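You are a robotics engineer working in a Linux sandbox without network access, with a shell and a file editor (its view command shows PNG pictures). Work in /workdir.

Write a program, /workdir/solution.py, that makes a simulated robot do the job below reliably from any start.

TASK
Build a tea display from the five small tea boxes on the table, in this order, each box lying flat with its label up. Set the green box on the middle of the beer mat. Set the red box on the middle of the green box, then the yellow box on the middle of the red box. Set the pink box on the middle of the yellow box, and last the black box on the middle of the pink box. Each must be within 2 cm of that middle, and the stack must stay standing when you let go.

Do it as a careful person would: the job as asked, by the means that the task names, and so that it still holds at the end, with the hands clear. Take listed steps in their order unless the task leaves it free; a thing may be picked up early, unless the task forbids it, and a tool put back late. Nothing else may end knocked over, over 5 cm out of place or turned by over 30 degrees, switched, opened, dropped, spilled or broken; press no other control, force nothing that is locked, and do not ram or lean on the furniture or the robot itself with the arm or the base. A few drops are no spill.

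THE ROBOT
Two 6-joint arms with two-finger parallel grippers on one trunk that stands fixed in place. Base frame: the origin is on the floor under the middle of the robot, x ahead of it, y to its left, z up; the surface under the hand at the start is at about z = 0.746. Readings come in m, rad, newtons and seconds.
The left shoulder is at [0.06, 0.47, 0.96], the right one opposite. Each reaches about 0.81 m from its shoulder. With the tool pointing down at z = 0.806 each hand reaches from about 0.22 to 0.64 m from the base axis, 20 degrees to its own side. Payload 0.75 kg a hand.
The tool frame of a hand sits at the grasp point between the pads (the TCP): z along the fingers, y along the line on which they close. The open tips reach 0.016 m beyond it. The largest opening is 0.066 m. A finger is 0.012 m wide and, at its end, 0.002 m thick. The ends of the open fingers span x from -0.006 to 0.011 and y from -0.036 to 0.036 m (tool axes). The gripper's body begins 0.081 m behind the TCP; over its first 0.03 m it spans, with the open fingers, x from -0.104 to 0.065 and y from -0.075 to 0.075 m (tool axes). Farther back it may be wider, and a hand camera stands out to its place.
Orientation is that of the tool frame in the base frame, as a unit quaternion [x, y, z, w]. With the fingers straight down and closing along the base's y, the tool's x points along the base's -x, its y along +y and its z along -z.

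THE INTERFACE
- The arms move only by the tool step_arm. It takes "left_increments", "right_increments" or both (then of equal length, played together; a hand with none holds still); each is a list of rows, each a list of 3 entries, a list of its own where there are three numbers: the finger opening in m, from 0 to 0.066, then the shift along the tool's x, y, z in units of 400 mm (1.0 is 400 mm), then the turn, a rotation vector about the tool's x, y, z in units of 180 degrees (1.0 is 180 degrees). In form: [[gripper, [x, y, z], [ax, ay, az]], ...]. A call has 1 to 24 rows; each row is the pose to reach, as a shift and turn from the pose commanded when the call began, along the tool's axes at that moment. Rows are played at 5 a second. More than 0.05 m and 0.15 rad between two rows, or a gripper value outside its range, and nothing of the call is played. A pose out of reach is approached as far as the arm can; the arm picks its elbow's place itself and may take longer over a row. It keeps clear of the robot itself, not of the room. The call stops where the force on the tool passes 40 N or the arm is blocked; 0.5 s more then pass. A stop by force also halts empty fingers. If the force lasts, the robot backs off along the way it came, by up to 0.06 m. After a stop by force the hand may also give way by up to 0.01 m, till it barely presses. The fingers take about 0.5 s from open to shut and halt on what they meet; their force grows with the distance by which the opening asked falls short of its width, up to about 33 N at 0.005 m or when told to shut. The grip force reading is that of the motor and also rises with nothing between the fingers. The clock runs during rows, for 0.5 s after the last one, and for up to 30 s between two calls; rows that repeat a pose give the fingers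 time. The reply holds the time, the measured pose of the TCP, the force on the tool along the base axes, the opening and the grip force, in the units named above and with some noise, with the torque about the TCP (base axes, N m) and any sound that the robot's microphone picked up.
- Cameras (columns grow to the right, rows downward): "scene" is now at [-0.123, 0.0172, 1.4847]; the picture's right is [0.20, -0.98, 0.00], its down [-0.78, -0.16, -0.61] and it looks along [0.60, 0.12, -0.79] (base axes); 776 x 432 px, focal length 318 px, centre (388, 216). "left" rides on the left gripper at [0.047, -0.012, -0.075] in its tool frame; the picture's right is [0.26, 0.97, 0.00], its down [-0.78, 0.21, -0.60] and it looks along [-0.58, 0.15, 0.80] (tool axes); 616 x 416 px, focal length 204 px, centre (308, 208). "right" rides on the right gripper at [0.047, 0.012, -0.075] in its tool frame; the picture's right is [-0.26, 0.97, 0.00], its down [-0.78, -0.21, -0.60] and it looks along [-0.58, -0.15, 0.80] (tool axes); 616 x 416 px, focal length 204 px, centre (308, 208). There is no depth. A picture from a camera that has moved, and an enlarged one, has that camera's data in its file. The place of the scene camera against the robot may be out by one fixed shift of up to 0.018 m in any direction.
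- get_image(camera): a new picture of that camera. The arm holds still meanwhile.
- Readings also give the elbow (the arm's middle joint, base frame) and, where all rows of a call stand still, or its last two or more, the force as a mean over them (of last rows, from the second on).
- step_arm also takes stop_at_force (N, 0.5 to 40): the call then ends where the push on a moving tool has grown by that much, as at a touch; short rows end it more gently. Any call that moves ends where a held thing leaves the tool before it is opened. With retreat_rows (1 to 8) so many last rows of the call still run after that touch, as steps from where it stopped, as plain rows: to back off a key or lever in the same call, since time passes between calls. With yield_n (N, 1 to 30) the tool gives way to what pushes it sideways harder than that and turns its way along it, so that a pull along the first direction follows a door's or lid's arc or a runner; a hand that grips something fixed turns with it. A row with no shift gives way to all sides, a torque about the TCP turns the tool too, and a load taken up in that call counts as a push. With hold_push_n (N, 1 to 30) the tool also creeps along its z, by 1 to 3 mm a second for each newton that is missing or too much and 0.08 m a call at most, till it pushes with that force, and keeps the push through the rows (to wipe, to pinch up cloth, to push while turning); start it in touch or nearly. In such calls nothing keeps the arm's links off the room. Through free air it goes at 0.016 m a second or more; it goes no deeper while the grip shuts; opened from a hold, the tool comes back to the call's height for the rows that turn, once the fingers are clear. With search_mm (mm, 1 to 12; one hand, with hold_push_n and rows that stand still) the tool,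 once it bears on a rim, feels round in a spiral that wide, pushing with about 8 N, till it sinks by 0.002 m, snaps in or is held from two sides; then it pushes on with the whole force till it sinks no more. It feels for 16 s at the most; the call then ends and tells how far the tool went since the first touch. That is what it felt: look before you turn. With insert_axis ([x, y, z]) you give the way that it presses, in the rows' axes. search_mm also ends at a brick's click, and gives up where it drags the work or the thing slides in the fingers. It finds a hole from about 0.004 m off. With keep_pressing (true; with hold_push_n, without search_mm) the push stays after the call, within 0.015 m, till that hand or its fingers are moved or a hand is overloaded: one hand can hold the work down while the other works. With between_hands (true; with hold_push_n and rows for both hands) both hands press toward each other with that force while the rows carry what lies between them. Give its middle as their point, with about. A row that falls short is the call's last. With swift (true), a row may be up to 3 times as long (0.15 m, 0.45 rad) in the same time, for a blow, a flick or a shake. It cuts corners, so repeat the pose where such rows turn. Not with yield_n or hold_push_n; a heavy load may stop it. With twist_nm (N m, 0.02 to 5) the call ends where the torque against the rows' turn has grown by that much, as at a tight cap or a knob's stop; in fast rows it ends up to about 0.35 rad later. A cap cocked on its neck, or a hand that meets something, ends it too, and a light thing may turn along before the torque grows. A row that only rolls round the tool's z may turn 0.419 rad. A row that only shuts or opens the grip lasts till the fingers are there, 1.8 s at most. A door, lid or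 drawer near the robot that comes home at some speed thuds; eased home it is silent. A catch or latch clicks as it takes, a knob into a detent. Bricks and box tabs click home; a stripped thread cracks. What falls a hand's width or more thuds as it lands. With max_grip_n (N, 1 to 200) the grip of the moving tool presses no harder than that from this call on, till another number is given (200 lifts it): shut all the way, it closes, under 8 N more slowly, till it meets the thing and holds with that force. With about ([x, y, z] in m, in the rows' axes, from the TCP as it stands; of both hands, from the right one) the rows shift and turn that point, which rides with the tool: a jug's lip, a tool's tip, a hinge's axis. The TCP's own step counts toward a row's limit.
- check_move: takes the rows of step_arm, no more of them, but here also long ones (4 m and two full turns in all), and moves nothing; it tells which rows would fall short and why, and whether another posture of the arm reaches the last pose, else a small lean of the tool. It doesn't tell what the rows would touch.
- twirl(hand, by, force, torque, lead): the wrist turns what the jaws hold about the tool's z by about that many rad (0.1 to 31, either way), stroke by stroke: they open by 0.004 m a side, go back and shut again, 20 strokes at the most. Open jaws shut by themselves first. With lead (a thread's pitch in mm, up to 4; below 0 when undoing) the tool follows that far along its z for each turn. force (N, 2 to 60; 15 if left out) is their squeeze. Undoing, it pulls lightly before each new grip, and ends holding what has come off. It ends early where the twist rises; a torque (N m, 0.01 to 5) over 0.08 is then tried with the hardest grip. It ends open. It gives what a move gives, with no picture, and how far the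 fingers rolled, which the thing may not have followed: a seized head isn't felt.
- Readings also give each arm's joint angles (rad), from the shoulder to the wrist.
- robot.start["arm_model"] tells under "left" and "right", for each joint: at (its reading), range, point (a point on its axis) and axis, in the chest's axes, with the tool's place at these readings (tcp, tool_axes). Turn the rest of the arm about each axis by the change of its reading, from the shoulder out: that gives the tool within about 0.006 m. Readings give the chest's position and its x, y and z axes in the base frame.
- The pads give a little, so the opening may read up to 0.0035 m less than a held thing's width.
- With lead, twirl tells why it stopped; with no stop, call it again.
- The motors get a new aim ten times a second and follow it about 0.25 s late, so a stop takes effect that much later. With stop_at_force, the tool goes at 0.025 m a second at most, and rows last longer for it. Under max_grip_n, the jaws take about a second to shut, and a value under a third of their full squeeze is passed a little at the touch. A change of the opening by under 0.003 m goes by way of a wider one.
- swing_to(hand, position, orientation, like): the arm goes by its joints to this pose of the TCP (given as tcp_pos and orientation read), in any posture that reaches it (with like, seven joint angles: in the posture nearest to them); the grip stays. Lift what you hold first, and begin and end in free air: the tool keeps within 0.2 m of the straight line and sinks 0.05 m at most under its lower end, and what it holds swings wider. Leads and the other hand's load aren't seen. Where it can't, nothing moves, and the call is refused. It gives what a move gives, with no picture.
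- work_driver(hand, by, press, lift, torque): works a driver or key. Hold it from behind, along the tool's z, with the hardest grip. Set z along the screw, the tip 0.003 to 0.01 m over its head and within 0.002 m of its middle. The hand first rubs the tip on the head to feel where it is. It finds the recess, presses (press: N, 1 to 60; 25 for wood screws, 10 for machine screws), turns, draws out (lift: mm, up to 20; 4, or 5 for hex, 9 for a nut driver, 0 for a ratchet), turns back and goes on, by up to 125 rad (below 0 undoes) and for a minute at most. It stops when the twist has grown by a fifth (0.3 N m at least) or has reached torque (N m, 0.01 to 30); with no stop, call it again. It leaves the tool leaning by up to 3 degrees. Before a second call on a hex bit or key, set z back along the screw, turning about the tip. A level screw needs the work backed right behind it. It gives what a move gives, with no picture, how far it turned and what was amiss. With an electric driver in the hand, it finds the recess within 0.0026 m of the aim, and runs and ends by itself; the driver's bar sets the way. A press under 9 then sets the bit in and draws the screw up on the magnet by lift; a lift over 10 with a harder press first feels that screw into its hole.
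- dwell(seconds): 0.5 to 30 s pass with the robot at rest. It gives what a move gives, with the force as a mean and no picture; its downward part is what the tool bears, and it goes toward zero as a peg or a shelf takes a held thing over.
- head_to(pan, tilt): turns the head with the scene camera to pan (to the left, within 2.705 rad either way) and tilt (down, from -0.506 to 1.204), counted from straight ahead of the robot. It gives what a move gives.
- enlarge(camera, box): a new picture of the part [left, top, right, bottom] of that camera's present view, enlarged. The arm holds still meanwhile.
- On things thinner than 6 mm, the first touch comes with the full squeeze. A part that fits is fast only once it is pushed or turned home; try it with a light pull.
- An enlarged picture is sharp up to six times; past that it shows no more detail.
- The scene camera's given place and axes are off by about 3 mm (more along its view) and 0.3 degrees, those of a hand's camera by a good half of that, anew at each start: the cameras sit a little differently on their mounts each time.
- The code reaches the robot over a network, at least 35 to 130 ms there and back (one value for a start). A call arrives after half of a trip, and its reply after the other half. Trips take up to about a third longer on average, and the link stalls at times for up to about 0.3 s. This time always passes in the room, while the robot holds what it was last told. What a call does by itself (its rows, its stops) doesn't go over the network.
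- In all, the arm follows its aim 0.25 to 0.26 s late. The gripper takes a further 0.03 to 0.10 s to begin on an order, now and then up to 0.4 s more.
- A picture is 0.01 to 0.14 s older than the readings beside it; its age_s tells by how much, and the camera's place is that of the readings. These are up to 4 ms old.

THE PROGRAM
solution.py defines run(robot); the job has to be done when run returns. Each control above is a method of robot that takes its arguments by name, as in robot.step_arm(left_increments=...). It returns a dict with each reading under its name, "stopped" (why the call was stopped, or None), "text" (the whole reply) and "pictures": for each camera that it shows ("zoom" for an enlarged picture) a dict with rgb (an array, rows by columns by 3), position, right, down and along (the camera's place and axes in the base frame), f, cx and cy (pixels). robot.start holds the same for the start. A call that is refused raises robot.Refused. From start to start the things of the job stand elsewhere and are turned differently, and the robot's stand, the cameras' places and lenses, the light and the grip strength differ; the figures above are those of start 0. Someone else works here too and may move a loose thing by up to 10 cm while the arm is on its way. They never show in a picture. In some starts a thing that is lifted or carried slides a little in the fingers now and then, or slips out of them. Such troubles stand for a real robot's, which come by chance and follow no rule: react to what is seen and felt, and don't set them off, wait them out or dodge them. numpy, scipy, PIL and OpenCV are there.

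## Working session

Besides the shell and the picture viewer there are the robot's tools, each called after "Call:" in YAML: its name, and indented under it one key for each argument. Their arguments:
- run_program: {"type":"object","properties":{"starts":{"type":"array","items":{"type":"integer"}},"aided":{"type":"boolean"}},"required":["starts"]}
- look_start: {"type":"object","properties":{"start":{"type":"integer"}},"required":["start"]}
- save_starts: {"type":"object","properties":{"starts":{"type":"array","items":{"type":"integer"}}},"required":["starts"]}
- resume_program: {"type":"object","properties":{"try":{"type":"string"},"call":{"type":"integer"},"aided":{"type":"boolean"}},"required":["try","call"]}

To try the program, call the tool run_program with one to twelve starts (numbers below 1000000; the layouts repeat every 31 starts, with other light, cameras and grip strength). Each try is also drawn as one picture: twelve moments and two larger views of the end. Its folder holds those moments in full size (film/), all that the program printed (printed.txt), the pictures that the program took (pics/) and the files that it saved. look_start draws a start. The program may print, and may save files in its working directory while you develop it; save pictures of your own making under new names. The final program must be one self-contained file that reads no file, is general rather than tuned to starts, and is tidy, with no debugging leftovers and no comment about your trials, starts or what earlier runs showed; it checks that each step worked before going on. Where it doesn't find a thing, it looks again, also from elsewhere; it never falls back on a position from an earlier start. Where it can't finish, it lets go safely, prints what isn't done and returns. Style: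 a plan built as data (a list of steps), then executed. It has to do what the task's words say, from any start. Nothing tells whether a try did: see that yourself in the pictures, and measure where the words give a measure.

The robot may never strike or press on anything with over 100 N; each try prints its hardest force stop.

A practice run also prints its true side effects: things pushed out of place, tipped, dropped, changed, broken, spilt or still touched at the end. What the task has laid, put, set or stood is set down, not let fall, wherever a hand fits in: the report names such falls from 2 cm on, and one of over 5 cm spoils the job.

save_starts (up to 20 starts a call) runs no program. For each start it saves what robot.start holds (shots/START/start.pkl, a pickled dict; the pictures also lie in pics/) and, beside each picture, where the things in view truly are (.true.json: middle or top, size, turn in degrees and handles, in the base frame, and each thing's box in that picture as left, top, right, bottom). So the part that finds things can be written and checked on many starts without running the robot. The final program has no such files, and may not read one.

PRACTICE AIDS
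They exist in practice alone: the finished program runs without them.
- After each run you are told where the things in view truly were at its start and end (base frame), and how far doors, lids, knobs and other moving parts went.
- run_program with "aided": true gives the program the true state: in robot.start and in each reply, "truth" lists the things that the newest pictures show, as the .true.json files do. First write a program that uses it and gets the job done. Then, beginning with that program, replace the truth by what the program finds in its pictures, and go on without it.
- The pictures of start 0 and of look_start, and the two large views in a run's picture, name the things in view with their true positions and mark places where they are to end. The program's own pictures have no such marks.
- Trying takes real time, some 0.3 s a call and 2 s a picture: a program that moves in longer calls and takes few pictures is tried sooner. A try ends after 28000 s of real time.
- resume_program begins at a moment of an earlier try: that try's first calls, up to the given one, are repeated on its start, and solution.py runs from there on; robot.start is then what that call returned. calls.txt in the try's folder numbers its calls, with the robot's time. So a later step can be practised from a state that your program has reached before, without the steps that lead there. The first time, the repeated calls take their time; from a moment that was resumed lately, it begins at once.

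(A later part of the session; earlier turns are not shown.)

Call:
run_program:
  starts: [0,1,5]
  aided: true

```text
start 0: the program ran to its end; ended at 1781 s after 1065 calls; force stops 0; side effects: none; picture: runs/007_start0/film.png
truly, at the start (base frame, m): mint packet middle [0.621, -0.241, 0.76], turned 29.0 degrees; beer mat middle [0.623, -0.12, 0.747], turned -24.0 degrees; rooibos packet middle [0.499, -0.085, 0.76], turned -122.0 degrees; linden packet middle [0.515, -0.282, 0.76], turned -31.0 degrees; jasmine packet middle [0.52, 0.077, 0.76], turned -130.0 degrees; black tea packet middle [0.402, -0.079, 0.76], turned -164.0 degrees
truly, at the end (base frame, m): mint packet middle [0.6, -0.26, 0.76], turned 26.0 degrees; beer mat middle [0.623, -0.12, 0.747], turned -24.0 degrees; rooibos packet middle [0.499, -0.085, 0.76], turned -122.0 degrees; linden packet middle [0.413, 0.049, 0.76], turned -58.0 degrees; jasmine packet middle [0.52, 0.077, 0.76], turned -130.0 degrees; black tea packet middle [0.402, -0.079, 0.76], turned -164.0 degrees
Trying again: mat is not where it was
Trying again: green is not where it was
Trying again: mat is not where it was
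Trying again: mat is not where it was
Trying again: mat is not where it was
Trying again: mat is not where it was
Trying again: mat is not where it was
Trying again: mat is not where it was
Trying again: mat is not where it was
Trying again: mat is not where it was
Trying again: mat is not where it was
Trying again: mat is not where it was
Trying again: mat is not where it was
Trying again: mat is not where it was
Trying again: mat is not where it was
Trying again: mat is not where it was
Trying again: mat is not where it was
Trying again: mat is not where it was
Trying again: mat is not where it was
Trying again: mat is not where it was
Trying again: mat is not where it was
Trying again: mat is not where it was
Trying again: mat is not where it was
Trying again: mat is not where it was
Trying again: mat is not where it was
Trying again: mat is not where it was
Trying again: mat is not where it was
Trying again: mat is not where it was
Trying again: mat is not where it was
Trying again: mat is not where it was
Trying again: mat is not where it was
Trying again: mat is not where it was
Trying again: mat is not where it was
Trying again: mat is not where it was
Trying again: mat is not where it was
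Trying again: mat is not where it was
Trying again: mat is not where it was
Trying again: mat is not where it was
Trying again: mat is not where it was
Trying again: mat is not where it was
Trying again: mat is not where it was
Trying again: mat is not where it was
Not done: green onto mat
Not done: red onto green
Not done: yellow onto red
Not done: pink onto yellow
Not done: black onto pink

start 1: the program ran to its end; ended at 586 s after 333 calls; force stops 0; side effects: none; picture: runs/007_start1/film.png
truly, at the start (base frame, m): mint packet middle [0.618, -0.085, 0.76], turned 86.0 degrees; beer mat middle [0.464, 0.193, 0.747], turned -87.0 degrees; rooibos packet middle [0.589, 0.205, 0.76], turned 22.0 degrees; linden packet middle [0.456, -0.064, 0.76], turned 173.0 degrees; jasmine packet middle [0.345, 0.243, 0.76], turned 52.0 degrees; black tea packet middle [0.326, 0.091, 0.76], turned -63.0 degrees; table menu middle [0.82, 0.294, 0.816], turned -90.0 degrees
truly, at the end (base frame, m): mint packet middle [0.465, 0.189, 0.762], turned 113.0 degrees; beer mat middle [0.465, 0.192, 0.747], turned -87.0 degrees; rooibos packet middle [0.464, 0.19, 0.79], turned 56.0 degrees; linden packet middle [0.461, 0.189, 0.818], turned -154.0 degrees; jasmine packet middle [0.461, 0.19, 0.846], turned 56.0 degrees; black tea packet middle [0.46, 0.189, 0.874], turned -124.0 degrees
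The display stands.

start 5: the program ran to its end; ended at 2105 s after 1165 calls; force stops 0; side effects: none; picture: runs/007_start5/film.png
truly, at the start (base frame, m): mint packet middle [0.639, -0.126, 0.76], turned -165.0 degrees; beer mat middle [0.649, 0.095, 0.747], turned 177.0 degrees; rooibos packet middle [0.649, 0.205, 0.76], turned -46.0 degrees; linden packet middle [0.431, -0.232, 0.76], turned 158.0 degrees; jasmine packet middle [0.464, 0.192, 0.76], turned 97.0 degrees; black tea packet middle [0.401, 0.034, 0.76], turned -38.0 degrees
truly, at the end (base frame, m): mint packet middle [0.65, 0.096, 0.762], turned -122.0 degrees; beer mat middle [0.65, 0.094, 0.747], turned 177.0 degrees; rooibos packet middle [0.647, 0.091, 0.79], turned -120.0 degrees; linden packet middle [0.643, 0.089, 0.818], turned -121.0 degrees; jasmine packet middle [0.638, 0.087, 0.846], turned 57.0 degrees; black tea packet middle [0.455, -0.009, 0.76], turned -26.0 degrees
Trying again: pink is not where it was
Trying again: pink is not where it was
Trying again: pink is not where it was
Trying again: pink is not where it was
Trying again: pink is not where it was
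Trying again: pink is not where it was
Trying again: pink is not where it was
Trying again: pink is not where it was
Trying again: pink is not where it was
Trying again: pink is not where it was
Trying again: pink is not where it was
Trying again: pink is not where it was
Trying again: pink is not where it was
Trying again: pink is not where it was
Trying again: pink is not where it was
Trying again: pink is not where it was
Trying again: pink is not where it was
Trying again: pink is not where it was
Trying again: pink is not where it was
Trying again: pink is not where it was
Trying again: pink is not where it was
Trying again: pink is not where it was
Trying again: pink is not where it was
Trying again: pink is not where it was
Trying again: pink is not where it was
Trying again: pink is not where it was
Trying again: pink is not where it was
Trying again: pink is not where it was
Trying again: pink is not where it was
Trying again: pink is not where it was
Trying again: pink is not where it was
Trying again: pink is not where it was
Trying again: pink is not where it was
Trying again: pink is not where it was
Trying again: pink is not where it was
Trying again: pink is not where it was
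Trying again: pink is not where it was
Trying again: pink is not where it was
Not done: black onto pink
```

```bash
cd /workdir; grep -v "^\[[0-9]*\]   move" runs/007_start0/dev.txt | head -60 | cut -c1-330; echo; grep -v "^\[[0-9]*\]   move" runs/007_start5/dev.txt | grep -v TRUTH | head -120 | cut -c1-150; du -sh runs/007*
```

```text
[6] SURVEY missing [] gre (0.6288 -0.2532 0.7600) yaw 28.8 tilt 0.0 | red (0.5046 -0.0949 0.7600) yaw 58.7 tilt 0.0 | yel (0.5212 -0.2946 0.7600) yaw 149.5 tilt 0.0 | pin (0.5263 0.0703 0.7600) yaw 49.8 tilt 0.0 | bla (0.4058 -0.0886 0.7600) yaw 15.8 tilt 0.0 | mat (0.6297 -0.1300 0.7475) yaw 66.4 tilt 0.0
[6]  TRUTH gre (0.6210 -0.2410 0.7600) yaw 29.0 tilt 0.0 | red (0.4990 -0.0850 0.7600) yaw -122.0 tilt 0.0 | yel (0.5150 -0.2820 0.7600) yaw -31.0 tilt 0.0 | pin (0.5200 0.0770 0.7600) yaw -130.0 tilt 0.0 | bla (0.4020 -0.0790 0.7600) yaw -164.0 tilt 0.0 | mat (0.6230 -0.1200 0.7470) yaw -24.0 tilt 0.0
[6] SLIDE green right lean 26 [-0.009 -0.049  0.   ]
[9]    sight green share 0.99 vis 0.89 off [-9.8 10.4 -5. ] tilt 1.6
[11]    sight green share 0.97 vis 0.95 off [-0.5  4.   0.7] tilt 1.3
[13]    sight green share 0.99 vis 0.94 off [ 0.  -0.1  0.2] tilt 0.7
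[22] SURVEY missing [] gre (0.6236 -0.3018 0.7600) yaw 28.5 tilt 0.0 | red (0.5047 -0.0950 0.7600) yaw 58.1 tilt 0.0 | yel (0.5210 -0.2950 0.7600) yaw 148.7 tilt 0.0 | pin (0.5260 0.0700 0.7600) yaw 49.8 tilt 0.0 | bla (0.4060 -0.0887 0.7600) yaw 15.8 tilt 0.0 | mat (0.6294 -0.1305 0.7475) yaw 66.5 tilt 0.0
[22]  TRUTH gre (0.6160 -0.2890 0.7600) yaw 28.0 tilt 0.0 | red (0.4990 -0.0850 0.7600) yaw -122.0 tilt 0.0 | yel (0.5150 -0.2820 0.7600) yaw -31.0 tilt 0.0 | pin (0.5200 0.0770 0.7600) yaw -130.0 tilt 0.0 | bla (0.4020 -0.0790 0.7600) yaw -164.0 tilt 0.0 | mat (0.6230 -0.1200 0.7470) yaw -24.0 tilt 0.0
[22] CARRY yellow right lean 22 onto None [0.415 0.027 0.769] heights [0.797, 0.822, 0.822, 0.804]
[25]    sight yellow share 0.99 vis 1.00 off [-3.5 -1.7 -3. ] tilt 1.2
[27]    sight yellow share 0.99 vis 1.00 off [0.3 0.9 0.8] tilt 0.6
[29]    sight yellow share 1.00 vis 1.00 off [-0.2 -0.   0.2] tilt 0.3
[35]    in hand yellow mm [-0.2 -0.7  1.8] deg [ 0.1 -0.2  0.4]
[43] SURVEY missing [] gre (0.6236 -0.3017 0.7600) yaw 28.3 tilt 0.0 | red (0.5047 -0.0949 0.7600) yaw 58.1 tilt 0.0 | yel (0.4172 0.0411 0.7600) yaw 122.0 tilt 0.0 | pin (0.5261 0.0701 0.7600) yaw 49.8 tilt 0.0 | bla (0.4060 -0.0887 0.7600) yaw 15.7 tilt 0.0 | mat (0.6294 -0.1305 0.7475) yaw 66.6 tilt 0.0
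[43]  TRUTH gre (0.6160 -0.2890 0.7600) yaw 28.0 tilt 0.0 | red (0.4990 -0.0850 0.7600) yaw -122.0 tilt 0.0 | yel (0.4130 0.0490 0.7600) yaw -58.0 tilt 0.0 | pin (0.5200 0.0770 0.7600) yaw -130.0 tilt 0.0 | bla (0.4020 -0.0790 0.7600) yaw -164.0 tilt 0.0 | mat (0.6230 -0.1200 0.7470) yaw -24.0 tilt 0.0
[43] CARRY green right lean 30 onto mat [ 0.623 -0.134  0.772] heights [0.797, 0.797, 0.807, 0.807]
[46]    sight green share 0.73 vis 1.00 off [  7.6 -10.4  12.1] tilt 1.2
[48]    sight green share 0.84 vis 1.00 off [-2.7  1.8 -2.3] tilt 3.0
[50]    sight green share 0.93 vis 0.96 off [0.7 0.6 0.2] tilt 1.7
[58]    in hand green mm [-0.3  1.1  2.2] deg [-0.1 -0.6  0.8]
[58]    sight mat None
[60]    in hand green mm [ 0.   0.1 -0. ] deg [ 0.   0.4 -0.6]
[63] PRINT Trying again: mat is not where it was
[67] SURVEY missing [] gre (0.6231 -0.3022 0.7600) yaw 28.2 tilt 0.0 | red (0.5047 -0.0949 0.7600) yaw 58.2 tilt 0.0 | yel (0.4172 0.0411 0.7600) yaw 122.1 tilt 0.0 | pin (0.5261 0.0701 0.7600) yaw 49.8 tilt 0.0 | bla (0.4060 -0.0886 0.7600) yaw 15.8 tilt 0.0 | mat (0.6294 -0.1304 0.7475) yaw 66.6 tilt 0.0
[67]  TRUTH gre (0.6150 -0.2890 0.7600) yaw 28.0 tilt 0.0 | red (0.4990 -0.0850 0.7600) yaw -122.0 tilt 0.0 | yel (0.4130 0.0490 0.7600) yaw -58.0 tilt 0.0 | pin (0.5200 0.0770 0.7600) yaw -130.0 tilt 0.0 | bla (0.4020 -0.0790 0.7600) yaw -164.0 tilt 0.0 | mat (0.6230 -0.1200 0.7470) yaw -24.0 tilt 0.0
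[67] CARRY green right lean 30 onto mat [ 0.623 -0.134  0.772] heights [0.797, 0.797, 0.807, 0.807]
[70]    sight green share 1.00 vis 1.00 off [-0.2 -0.5  0.2] tilt 0.2
[72]    sight green None
[72] PRINT Trying again: green is not where it was
[76] SURVEY missing [] gre (0.6743 -0.3033 0.7600) yaw 28.3 tilt 0.0 | red (0.5047 -0.0949 0.7600) yaw 58.2 tilt 0.0 | yel (0.4172 0.0411 0.7600) yaw 122.1 tilt 0.0 | pin (0.5261 0.0701 0.7600) yaw 49.7 tilt 0.0 | bla (0.4060 -0.0887 0.7600) yaw 15.8 tilt 0.0 | mat (0.6294 -0.1304 0.7475) yaw 66.6 tilt 0.0
[76]  TRUTH gre (0.6660 -0.2900 0.7600) yaw 28.0 tilt 0.0 | red (0.4990 -0.0850 0.7600) yaw -122.0 tilt 0.0 | yel (0.4130 0.0490 0.7600) yaw -58.0 tilt 0.0 | pin (0.5200 0.0770 0.7600) yaw -130.0 tilt 0.0 | bla (0.4020 -0.0790 0.7600) yaw -164.0 tilt 0.0 | mat (0.6230 -0.1200 0.7470) yaw -24.0 tilt 0.0
[76] SLIDE green right lean 26 [-0.07  0.    0.  ]
[79]    sight green share 0.98 vis 1.00 off [-7.3 -2.7 -4.1] tilt 1.2
[81]    sight green share 0.91 vis 0.98 off [ 2.   2.5 -0. ] tilt 1.5
[83]    sight green share 0.90 vis 0.96 off [-0.1 -0.1  0.3] tilt 0.4
[91] SURVEY missing [] gre (0.6066 -0.3035 0.7600) yaw 27.7 tilt 0.0 | red (0.5047 -0.0950 0.7600) yaw 58.2 tilt 0.0 | yel (0.4172 0.0411 0.7600) yaw 122.1 tilt 0.0 | pin (0.5260 0.0700 0.7600) yaw 49.8 tilt 0.0 | bla (0.4060 -0.0887 0.7600) yaw 15.8 tilt 0.0 | mat (0.6294 -0.1305 0.7475) yaw 66.4 tilt 0.0
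[91]  TRUTH gre (0.5990 -0.2900 0.7600) yaw 28.0 tilt 0.0 | red (0.4990 -0.0850 0.7600) yaw -122.0 tilt 0.0 | yel (0.4130 0.0490 0.7600) yaw -58.0 tilt 0.0 | pin (0.5200 0.0770 0.7600) yaw -130.0 tilt 0.0 | bla (0.4020 -0.0790 0.7600) yaw -164.0 tilt 0.0 | mat (0.6230 -0.1200 0.7470) yaw -24.0 tilt 0.0
[91] CARRY green right lean 30 onto mat [ 0.623 -0.134  0.772] heights [0.797, 0.797, 0.807, 0.807]
[94]    sight green share 0.99 vis 1.00 off [ 6.3 -3.3  4.4] tilt 2.0
[96]    sight green share 0.97 vis 1.00 off [-0.7  0.8  0.1] tilt 1.3
[98]    sight green share 0.95 vis 1.00 off [ 0.2  0.4 -0.1] tilt 0.2
[105]    in hand green mm [-0.3  1.1  0.6] deg [ 0.1 -0.6  0.7]
[105]    sight mat None
[107]    in hand green mm [-0.   0.  -0.1] deg [ 0.   0.4 -0.6]
[110] PRINT Trying again: mat is not where it was
[114] SURVEY missing [] gre (0.6074 -0.3023 0.7600) yaw 27.7 tilt 0.0 | red (0.5047 -0.0949 0.7600) yaw 58.2 tilt 0.0 | yel (0.4172 0.0410 0.7600) yaw 122.1 tilt 0.0 | pin (0.5260 0.0700 0.7600) yaw 49.8 tilt 0.0 | bla (0.4060 -0.0887 0.7600) yaw 15.8 tilt 0.0 | mat (0.6294 -0.1305 0.7475) yaw 66.5 tilt 0.0
[114]  TRUTH gre (0.6000 -0.2890 0.7600) yaw 28.0 tilt 0.0 | red (0.4990 -0.0850 0.7600) yaw -122.0 tilt 0.0 | yel (0.4130 0.0490 0.7600) yaw -58.0 tilt 0.0 | pin (0.5200 0.0770 0.7600) yaw -130.0 tilt 0.0 | bla (0.4020 -0.0790 0.7600) yaw -164.0 tilt 0.0 | mat (0.6230 -0.1200 0.7470) yaw -24.0 tilt 0.0
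[114] CARRY green right lean 30 onto mat [ 0.623 -0.134  0.772] heights [0.797, 0.797, 0.807, 0.807]
[117]    sight green share 1.00 vis 1.00 off [-0.2 -0.6 -0.1] tilt 0.2
[119]    sight green share 0.96 vis 0.95 off [-0.1  0.5  0.3] tilt 0.2
[121]    sight green share 0.97 vis 1.00 off [-0.   0.2 -0.3] tilt 0.1
[127]    in hand green mm [-0.4 -0.4 -0.6] deg [ 0.5 -0.3  0.7]
[127]    sight mat None
[129]    in hand green mm [ 0.1 -0.2 -0.2] deg [-0.   0.4 -0.6]
[132] PRINT Trying again: mat is not where it was
[136] SURVEY missing [] gre (0.6069 -0.3013 0.7600) yaw 27.4 tilt 0.0 | red (0.5047 -0.0949 0.7600) yaw 58.1 tilt 0.0 | yel (0.4172 0.0410 0.7600) yaw 122.2 tilt 0.0 | pin (0.5260 0.0700 0.7600) yaw 49.8 tilt 0.0 | bla (0.4060 -0.0887 0.7600) yaw 15.8 tilt 0.0 | mat (0.6294 -0.1305 0.7475) yaw 66.5 tilt 0.0
[136]  TRUTH gre (0.5990 -0.2880 0.7600) yaw 27.0 tilt 0.0 | red (0.4990 -0.0850 0.7600) yaw -122.0 tilt 0.0 | yel (0.4130 0.0490 0.7600) yaw -58.0 tilt 0.0 | pin (0.5200 0.0770 0.7600) yaw -130.0 tilt 0.0 | bla (0.4020 -0.0790 0.7600) yaw -164.0 tilt 0.0 | mat (0.6230 -0.1200 0.7470) yaw -24.0 tilt 0.0
[136] CARRY green right lean 30 onto mat [ 0.623 -0.134  0.772] heights [0.797, 0.797, 0.807, 0.807]
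[139]    sight green share 0.99 vis 1.00 off [-0.1 -0.8 -0. ] tilt 0.2
[141]    sight green share 1.00 vis 1.00 off [ 0.   0.6 -0. ] tilt 0.1

[6] SURVEY missing [] gre (0.6545 -0.1206 0.7600) yaw 15.2 tilt 0.0 | red (0.6660 0.2167 0.7600) yaw 134.9 tilt 0.0 | yel (0.4419 -0.2281 0.7600) yaw 
[6] SLIDE green right lean 39 [-0.13   0.109  0.   ]
[9]    sight green share 0.94 vis 0.73 off [-20.3  -9.8  -4.3] tilt 0.8
[11]    sight green share 0.88 vis 0.99 off [ 7.6 -1.1 -2.3] tilt 1.7
[13]    sight green share 0.92 vis 0.99 off [-0.3  0.9  0.4] tilt 0.8
[22] SURVEY missing [] gre (0.5202 -0.0031 0.7600) yaw 16.7 tilt 0.0 | red (0.6659 0.2167 0.7600) yaw 134.7 tilt 0.0 | yel (0.4417 -0.2281 0.7600) yaw
[22] CARRY green left lean 38 onto mat [0.657 0.11  0.772] heights [0.797, 0.797, 0.807, 0.807]
[25]    sight green share 1.00 vis 0.95 off [-14.4  -3.8  -2.9] tilt 0.5
[27]    sight green share 0.94 vis 1.00 off [ 0.9 -0.7 -0.3] tilt 0.1
[29]    sight green share 0.94 vis 1.00 off [ 0.6 -0.6 -0.4] tilt 0.2
[38]    in hand green mm [ 0.3 -1.3  2.4] deg [-0.5  0.3  0.2]
[38]    sight mat share 0.90 vis 0.84 off [-1.6  7.1 -1.2] tilt 2.0
[40]    in hand green mm [ 0.  -0.2 -0. ] deg [ 0.3 -0.   0.3]
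[48] SURVEY missing [] gre (0.6656 0.1062 0.7630) yaw 58.1 tilt 0.0 | red (0.6659 0.2167 0.7600) yaw 134.7 tilt 0.0 | yel (0.4417 -0.2281 0.7600) yaw 
[48] SLIDE red left lean 26 [-0.07  0.    0.  ]
[51]    sight red share 0.91 vis 1.00 off [-5.8 -6.9  1. ] tilt 0.5
[53]    sight red share 0.98 vis 0.99 off [ 2.   0.7 -0.1] tilt 0.5
[55]    sight red share 0.98 vis 0.95 off [ 0.  -0.1  0.1] tilt 0.1
[63] SURVEY missing [] gre (0.6656 0.1062 0.7630) yaw 58.0 tilt 0.0 | red (0.6132 0.2146 0.7600) yaw 134.4 tilt 0.0 | yel (0.4417 -0.2281 0.7600) yaw 
[63] CARRY red left lean 38 onto green [0.658 0.111 0.8  ] heights [0.797, 0.797, 0.835, 0.835]
[66]    sight red share 0.89 vis 1.00 off [0.1 8.7 2.2] tilt 1.1
[68]    sight red share 0.96 vis 1.00 off [ 0.9 -1.2  0. ] tilt 1.2
[70]    sight red share 0.70 vis 1.00 off [0.3 0.4 0.5] tilt 0.6
[76]    in hand red mm [ 0. -0. -0.] deg [ 0.  0. -0.]
[76]    sight green share 0.83 vis 0.87 off [-5.1 -6.1 -0.4] tilt 1.9
[78]    in hand red mm [ 0.  0. -0.] deg [0. 0. 0.]
[85] SURVEY missing [] gre (0.6653 0.1059 0.7630) yaw 57.9 tilt 0.0 | red (0.6625 0.1013 0.7910) yaw 59.6 tilt 0.0 | yel (0.4416 -0.2280 0.7600) yaw 1
[85] SLIDE yellow right lean -0 [-0.075  0.13   0.   ]
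[88]    sight yellow share 0.95 vis 1.00 off [-2.7  5.3  5.7] tilt 0.9
[90]    sight yellow share 0.94 vis 0.99 off [ 0.7 -0.3 -0.9] tilt 0.4
[92]    sight yellow share 0.94 vis 0.95 off [0.1 0.1 0.2] tilt 0.1
[101] SURVEY missing [] gre (0.6654 0.1060 0.7630) yaw 58.0 tilt 0.0 | red (0.6625 0.1013 0.7910) yaw 59.7 tilt 0.0 | yel (0.3665 -0.0945 0.7600) yaw 
[101] CARRY yellow left lean 38 onto red [0.655 0.106 0.828] heights [0.797, 0.797, 0.863, 0.863]
[104]    sight yellow share 0.86 vis 1.00 off [2.9 5.5 5.7] tilt 1.2
[106]    sight yellow share 0.99 vis 1.00 off [ 1.3  0.3 -0.5] tilt 1.2
[108]    sight yellow share 0.99 vis 1.00 off [-0.2 -0.5  0.4] tilt 0.3
[116]    in hand yellow mm [-0.1  1.7 -0.9] deg [ 1.  -0.7  0.2]
[116]    sight red share 0.99 vis 0.82 off [-6.3 -4.1 -9. ] tilt 1.4
[118]    in hand yellow mm [ 0.1  0.  -3.1] deg [-2.4  0.4 -0.1]
[125] SURVEY missing [] gre (0.6656 0.1056 0.7630) yaw 57.9 tilt 0.0 | red (0.6626 0.1006 0.7910) yaw 59.6 tilt 0.0 | yel (0.6593 0.0986 0.8190) yaw -
[125] CARRY pink left lean 38 onto yellow [0.651 0.103 0.856] heights [0.797, 0.797, 0.891, 0.891]
[128]    sight pink share 0.91 vis 1.00 off [11.9 13.4  6.2] tilt 1.5
[130]    sight pink share 0.98 vis 0.98 off [ 1.  -2.4  0.8] tilt 1.5
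[132]    sight pink share 0.99 vis 1.00 off [-0.1  0.1  0. ] tilt 0.4
[138]    in hand pink mm [ 0.2 -0.9 -2. ] deg [2.6 0.2 0.3]
[138]    sight yellow share 0.92 vis 0.79 off [-19.4  -5.4  -1.2] tilt 1.7
[140]    in hand pink mm [-0. -0.  0.] deg [-0.3 -0.1  0.1]
[148] SURVEY missing [] gre (0.6656 0.1056 0.7630) yaw 57.9 tilt 0.0 | red (0.6627 0.1004 0.7910) yaw 59.7 tilt 0.0 | yel (0.6593 0.0983 0.8190) yaw -
[148] CARRY black left lean 38 onto pink [0.646 0.101 0.884] heights [0.797, 0.847, 0.919, 0.919]
[152]    sight black share 0.82 vis 1.00 off [ 2.6 -1.2  5.7] tilt 2.2
[154]    sight black share 0.80 vis 1.00 off [ 1.5 -0.1  0.9] tilt 1.0
[156]    sight black share 0.82 vis 1.00 off [-0.  -0.3  0.5] tilt 0.1
[163]    in hand black mm [-0.2  1.7  1.4] deg [ 0.9 -0.4 -0.1]
[163]    sight pink None
[166]    in hand black mm [ 0.2 -0.2 -0.4] deg [-0.8 -0.4 -0.4]
[170] PRINT Trying again: pink is not where it was
[174] SURVEY missing [] gre (0.6656 0.1056 0.7630) yaw 57.8 tilt 0.0 | red (0.6626 0.1005 0.7910) yaw 59.7 tilt 0.0 | yel (0.6592 0.0983 0.8190) yaw -
[174] CARRY black left lean 38 onto pink [0.646 0.101 0.884] heights [0.797, 0.847, 0.919, 0.919]
[178]    sight black share 0.81 vis 1.00 off [-0.6  0.5 -1. ] tilt 0.1
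[180]    sight black share 0.79 vis 1.00 off [ 0.5 -0.1  0.7] tilt 0.2
[182]    sight black share 0.78 vis 1.00 off [-0.1 -0.3  0.4] tilt 0.1
[191]    in hand black mm [-0.2  1.2 -8.3] deg [-5.9  0.1  0.4]
[191]    sight pink None
[194]    in hand black mm [-0.3 -0.1 -0.3] deg [-1.1 -0.3  0.8]
[198] PRINT Trying again: pink is not where it was
[202] SURVEY missing [] gre (0.6656 0.1056 0.7630) yaw 57.8 tilt 0.0 | red (0.6627 0.1005 0.7910) yaw 59.6 tilt 0.0 | yel (0.6592 0.0983 0.8190) yaw -
[202] CARRY black left lean 38 onto pink [0.647 0.101 0.884] heights [0.797, 0.847, 0.919, 0.919]
[206]    sight black share 0.82 vis 1.00 off [-0.4  0.5 -1.1] tilt 0.1
[208]    sight black share 0.83 vis 1.00 off [0.7 0.1 0.7] tilt 0.1
[210]    sight black share 0.79 vis 1.00 off [-0.  -0.3  0.1] tilt 0.1
[217]    in hand black mm [-0.2  2.5 -2.1] deg [-2.4 -0.1  0.3]
[217]    sight pink None
[220]    in hand black mm [ 0.2 -0.4 -0.3] deg [-0.9 -0.3 -0.4]
[224] PRINT Trying again: pink is not where it was
[228] SURVEY missing [] gre (0.6656 0.1056 0.7630) yaw 57.8 tilt 0.0 | red (0.6627 0.1005 0.7910) yaw 59.6 tilt 0.0 | yel (0.6592 0.0983 0.8190) yaw -
[228] CARRY black left lean 38 onto pink [0.647 0.101 0.884] heights [0.797, 0.847, 0.919, 0.919]
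[232]    sight black share 0.81 vis 1.00 off [-0.7  0.4 -1. ] tilt 0.1
[234]    sight black share 0.83 vis 1.00 off [ 0.8 -0.3  0.7] tilt 0.1
[236]    sight black share 0.79 vis 1.00 off [-0.3 -0.1 -0.1] tilt 0.0
[243]    in hand black mm [-0.2  2.1  1.8] deg [ 1.  -0.6 -0.4]
[243]    sight pink None
[246]    in hand black mm [ 0.  -0.3 -0.4] deg [-0.8 -0.3 -0.1]
[250] PRINT Trying again: pink is not where it was
[254] SURVEY missing [] gre (0.6656 0.1056 0.7630) yaw 57.8 tilt 0.0 | red (0.6628 0.1005 0.7910) yaw 59.7 tilt 0.0 | yel (0.6593 0.0983 0.8190) yaw -
[254] CARRY black left lean 38 onto pink [0.647 0.101 0.884] heights [0.797, 0.847, 0.919, 0.919]
[258]    sight black share 0.82 vis 1.00 off [-0.3  0.5 -0.6] tilt 0.2
[260]    sight black share 0.82 vis 1.00 off [ 0.9 -0.1  0.8] tilt 0.3
[262]    sight black share 0.82 vis 1.00 off [ 0.  -0.4  0.3] tilt 0.1
[269]    in hand black mm [-0.3  0.3  1.8] deg [ 1.2 -0.3  0.2]
[269]    sight pink None
[272]    in hand black mm [ 0.  -0.4 -3.4] deg [-3.2  0.1  0.1]
[276] PRINT Trying again: pink is not where it was
[280] SURVEY missing [] gre (0.6656 0.1056 0.7630) yaw 57.8 tilt 0.0 | red (0.6628 0.1004 0.7910) yaw 59.8 tilt 0.0 | yel (0.6593 0.0983 0.8190) yaw -
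[280] CARRY black left lean 38 onto pink [0.647 0.101 0.884] heights [0.797, 0.847, 0.919, 0.919]
[284]    sight black share 0.82 vis 1.00 off [-0.6  0.5 -1.4] tilt 0.2
[286]    sight black share 0.82 vis 1.00 off [ 0.4 -0.1  0.7] tilt 0.2
[288]    sight black share 0.83 vis 1.00 off [-0.1 -0.1  0.6] tilt 0.1
[295]    in hand black mm [-0.3  0.7  0.8] deg [ 1.  -0.   0.3]
[295]    sight pink None
[298]    in hand black mm [ 0.2 -0.3 -0.3] deg [-0.9 -0.3 -0.3]
[302] PRINT Trying again: pink is not where it was
[306] SURVEY missing [] gre (0.6656 0.1056 0.7630) yaw 57.8 tilt 0.0 | red (0.6627 0.1004 0.7910) yaw 59.5 tilt 0.0 | yel (0.6593 0.0983 0.8190) yaw -
[306] CARRY black left lean 38 onto pink [0.647 0.101 0.884] heights [0.797, 0.847, 0.919, 0.919]
[310]    sight black share 0.82 vis 1.00 off [-0.2  0.6 -1.1] tilt 0.2
[312]    sight black share 0.83 vis 1.00 off [ 0.4 -0.1  0.7] tilt 0.2
[314]    sight black share 0.82 vis 1.00 off [ 0.1 -0.5  0.1] tilt 0.1
[321]    in hand black mm [-0.2  0.9  3.3] deg [0.9 0.  0.1]
[321]    sight pink None
[324]    in hand black mm [ 0.2 -0.3 -2.8] deg [-2.6 -0.3 -0.3]
[328] PRINT Trying again: pink is not where it was
[332] SURVEY missing [] gre (0.6656 0.1056 0.7630) yaw 57.8 tilt 0.0 | red (0.6628 0.1004 0.7910) yaw 59.7 tilt 0.0 | yel (0.6593 0.0983 0.8190) yaw -
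[332] CARRY black left lean 38 onto pink [0.647 0.101 0.884] heights [0.797, 0.847, 0.919, 0.919]
[336]    sight black share 0.83 vis 1.00 off [-0.5  0.3 -0.9] tilt 0.2
[338]    sight black share 0.83 vis 1.00 off [0.3 0.1 0.8] tilt 0.1
[340]    sight black share 0.82 vis 1.00 off [ 0.1 -0.3 -0. ] tilt 0.1
[349]    in hand black mm [-0.2  1.4  1. ] deg [ 0.7 -0.1  0.1]
[349]    sight pink None
[352]    in hand black mm [-0.1 -0.2 -0.3] deg [-0.7  0.2  0.4]
[356] PRINT Trying again: pink is not where it was
[360] SURVEY missing [] gre (0.6656 0.1056 0.7630) yaw 57.8 tilt 0.0 | red (0.6626 0.1004 0.7910) yaw 59.5 tilt 0.0 | yel (0.6593 0.0983 0.8190) yaw -
311M	runs/007_start0
110M	runs/007_start1
302M	runs/007_start5
```

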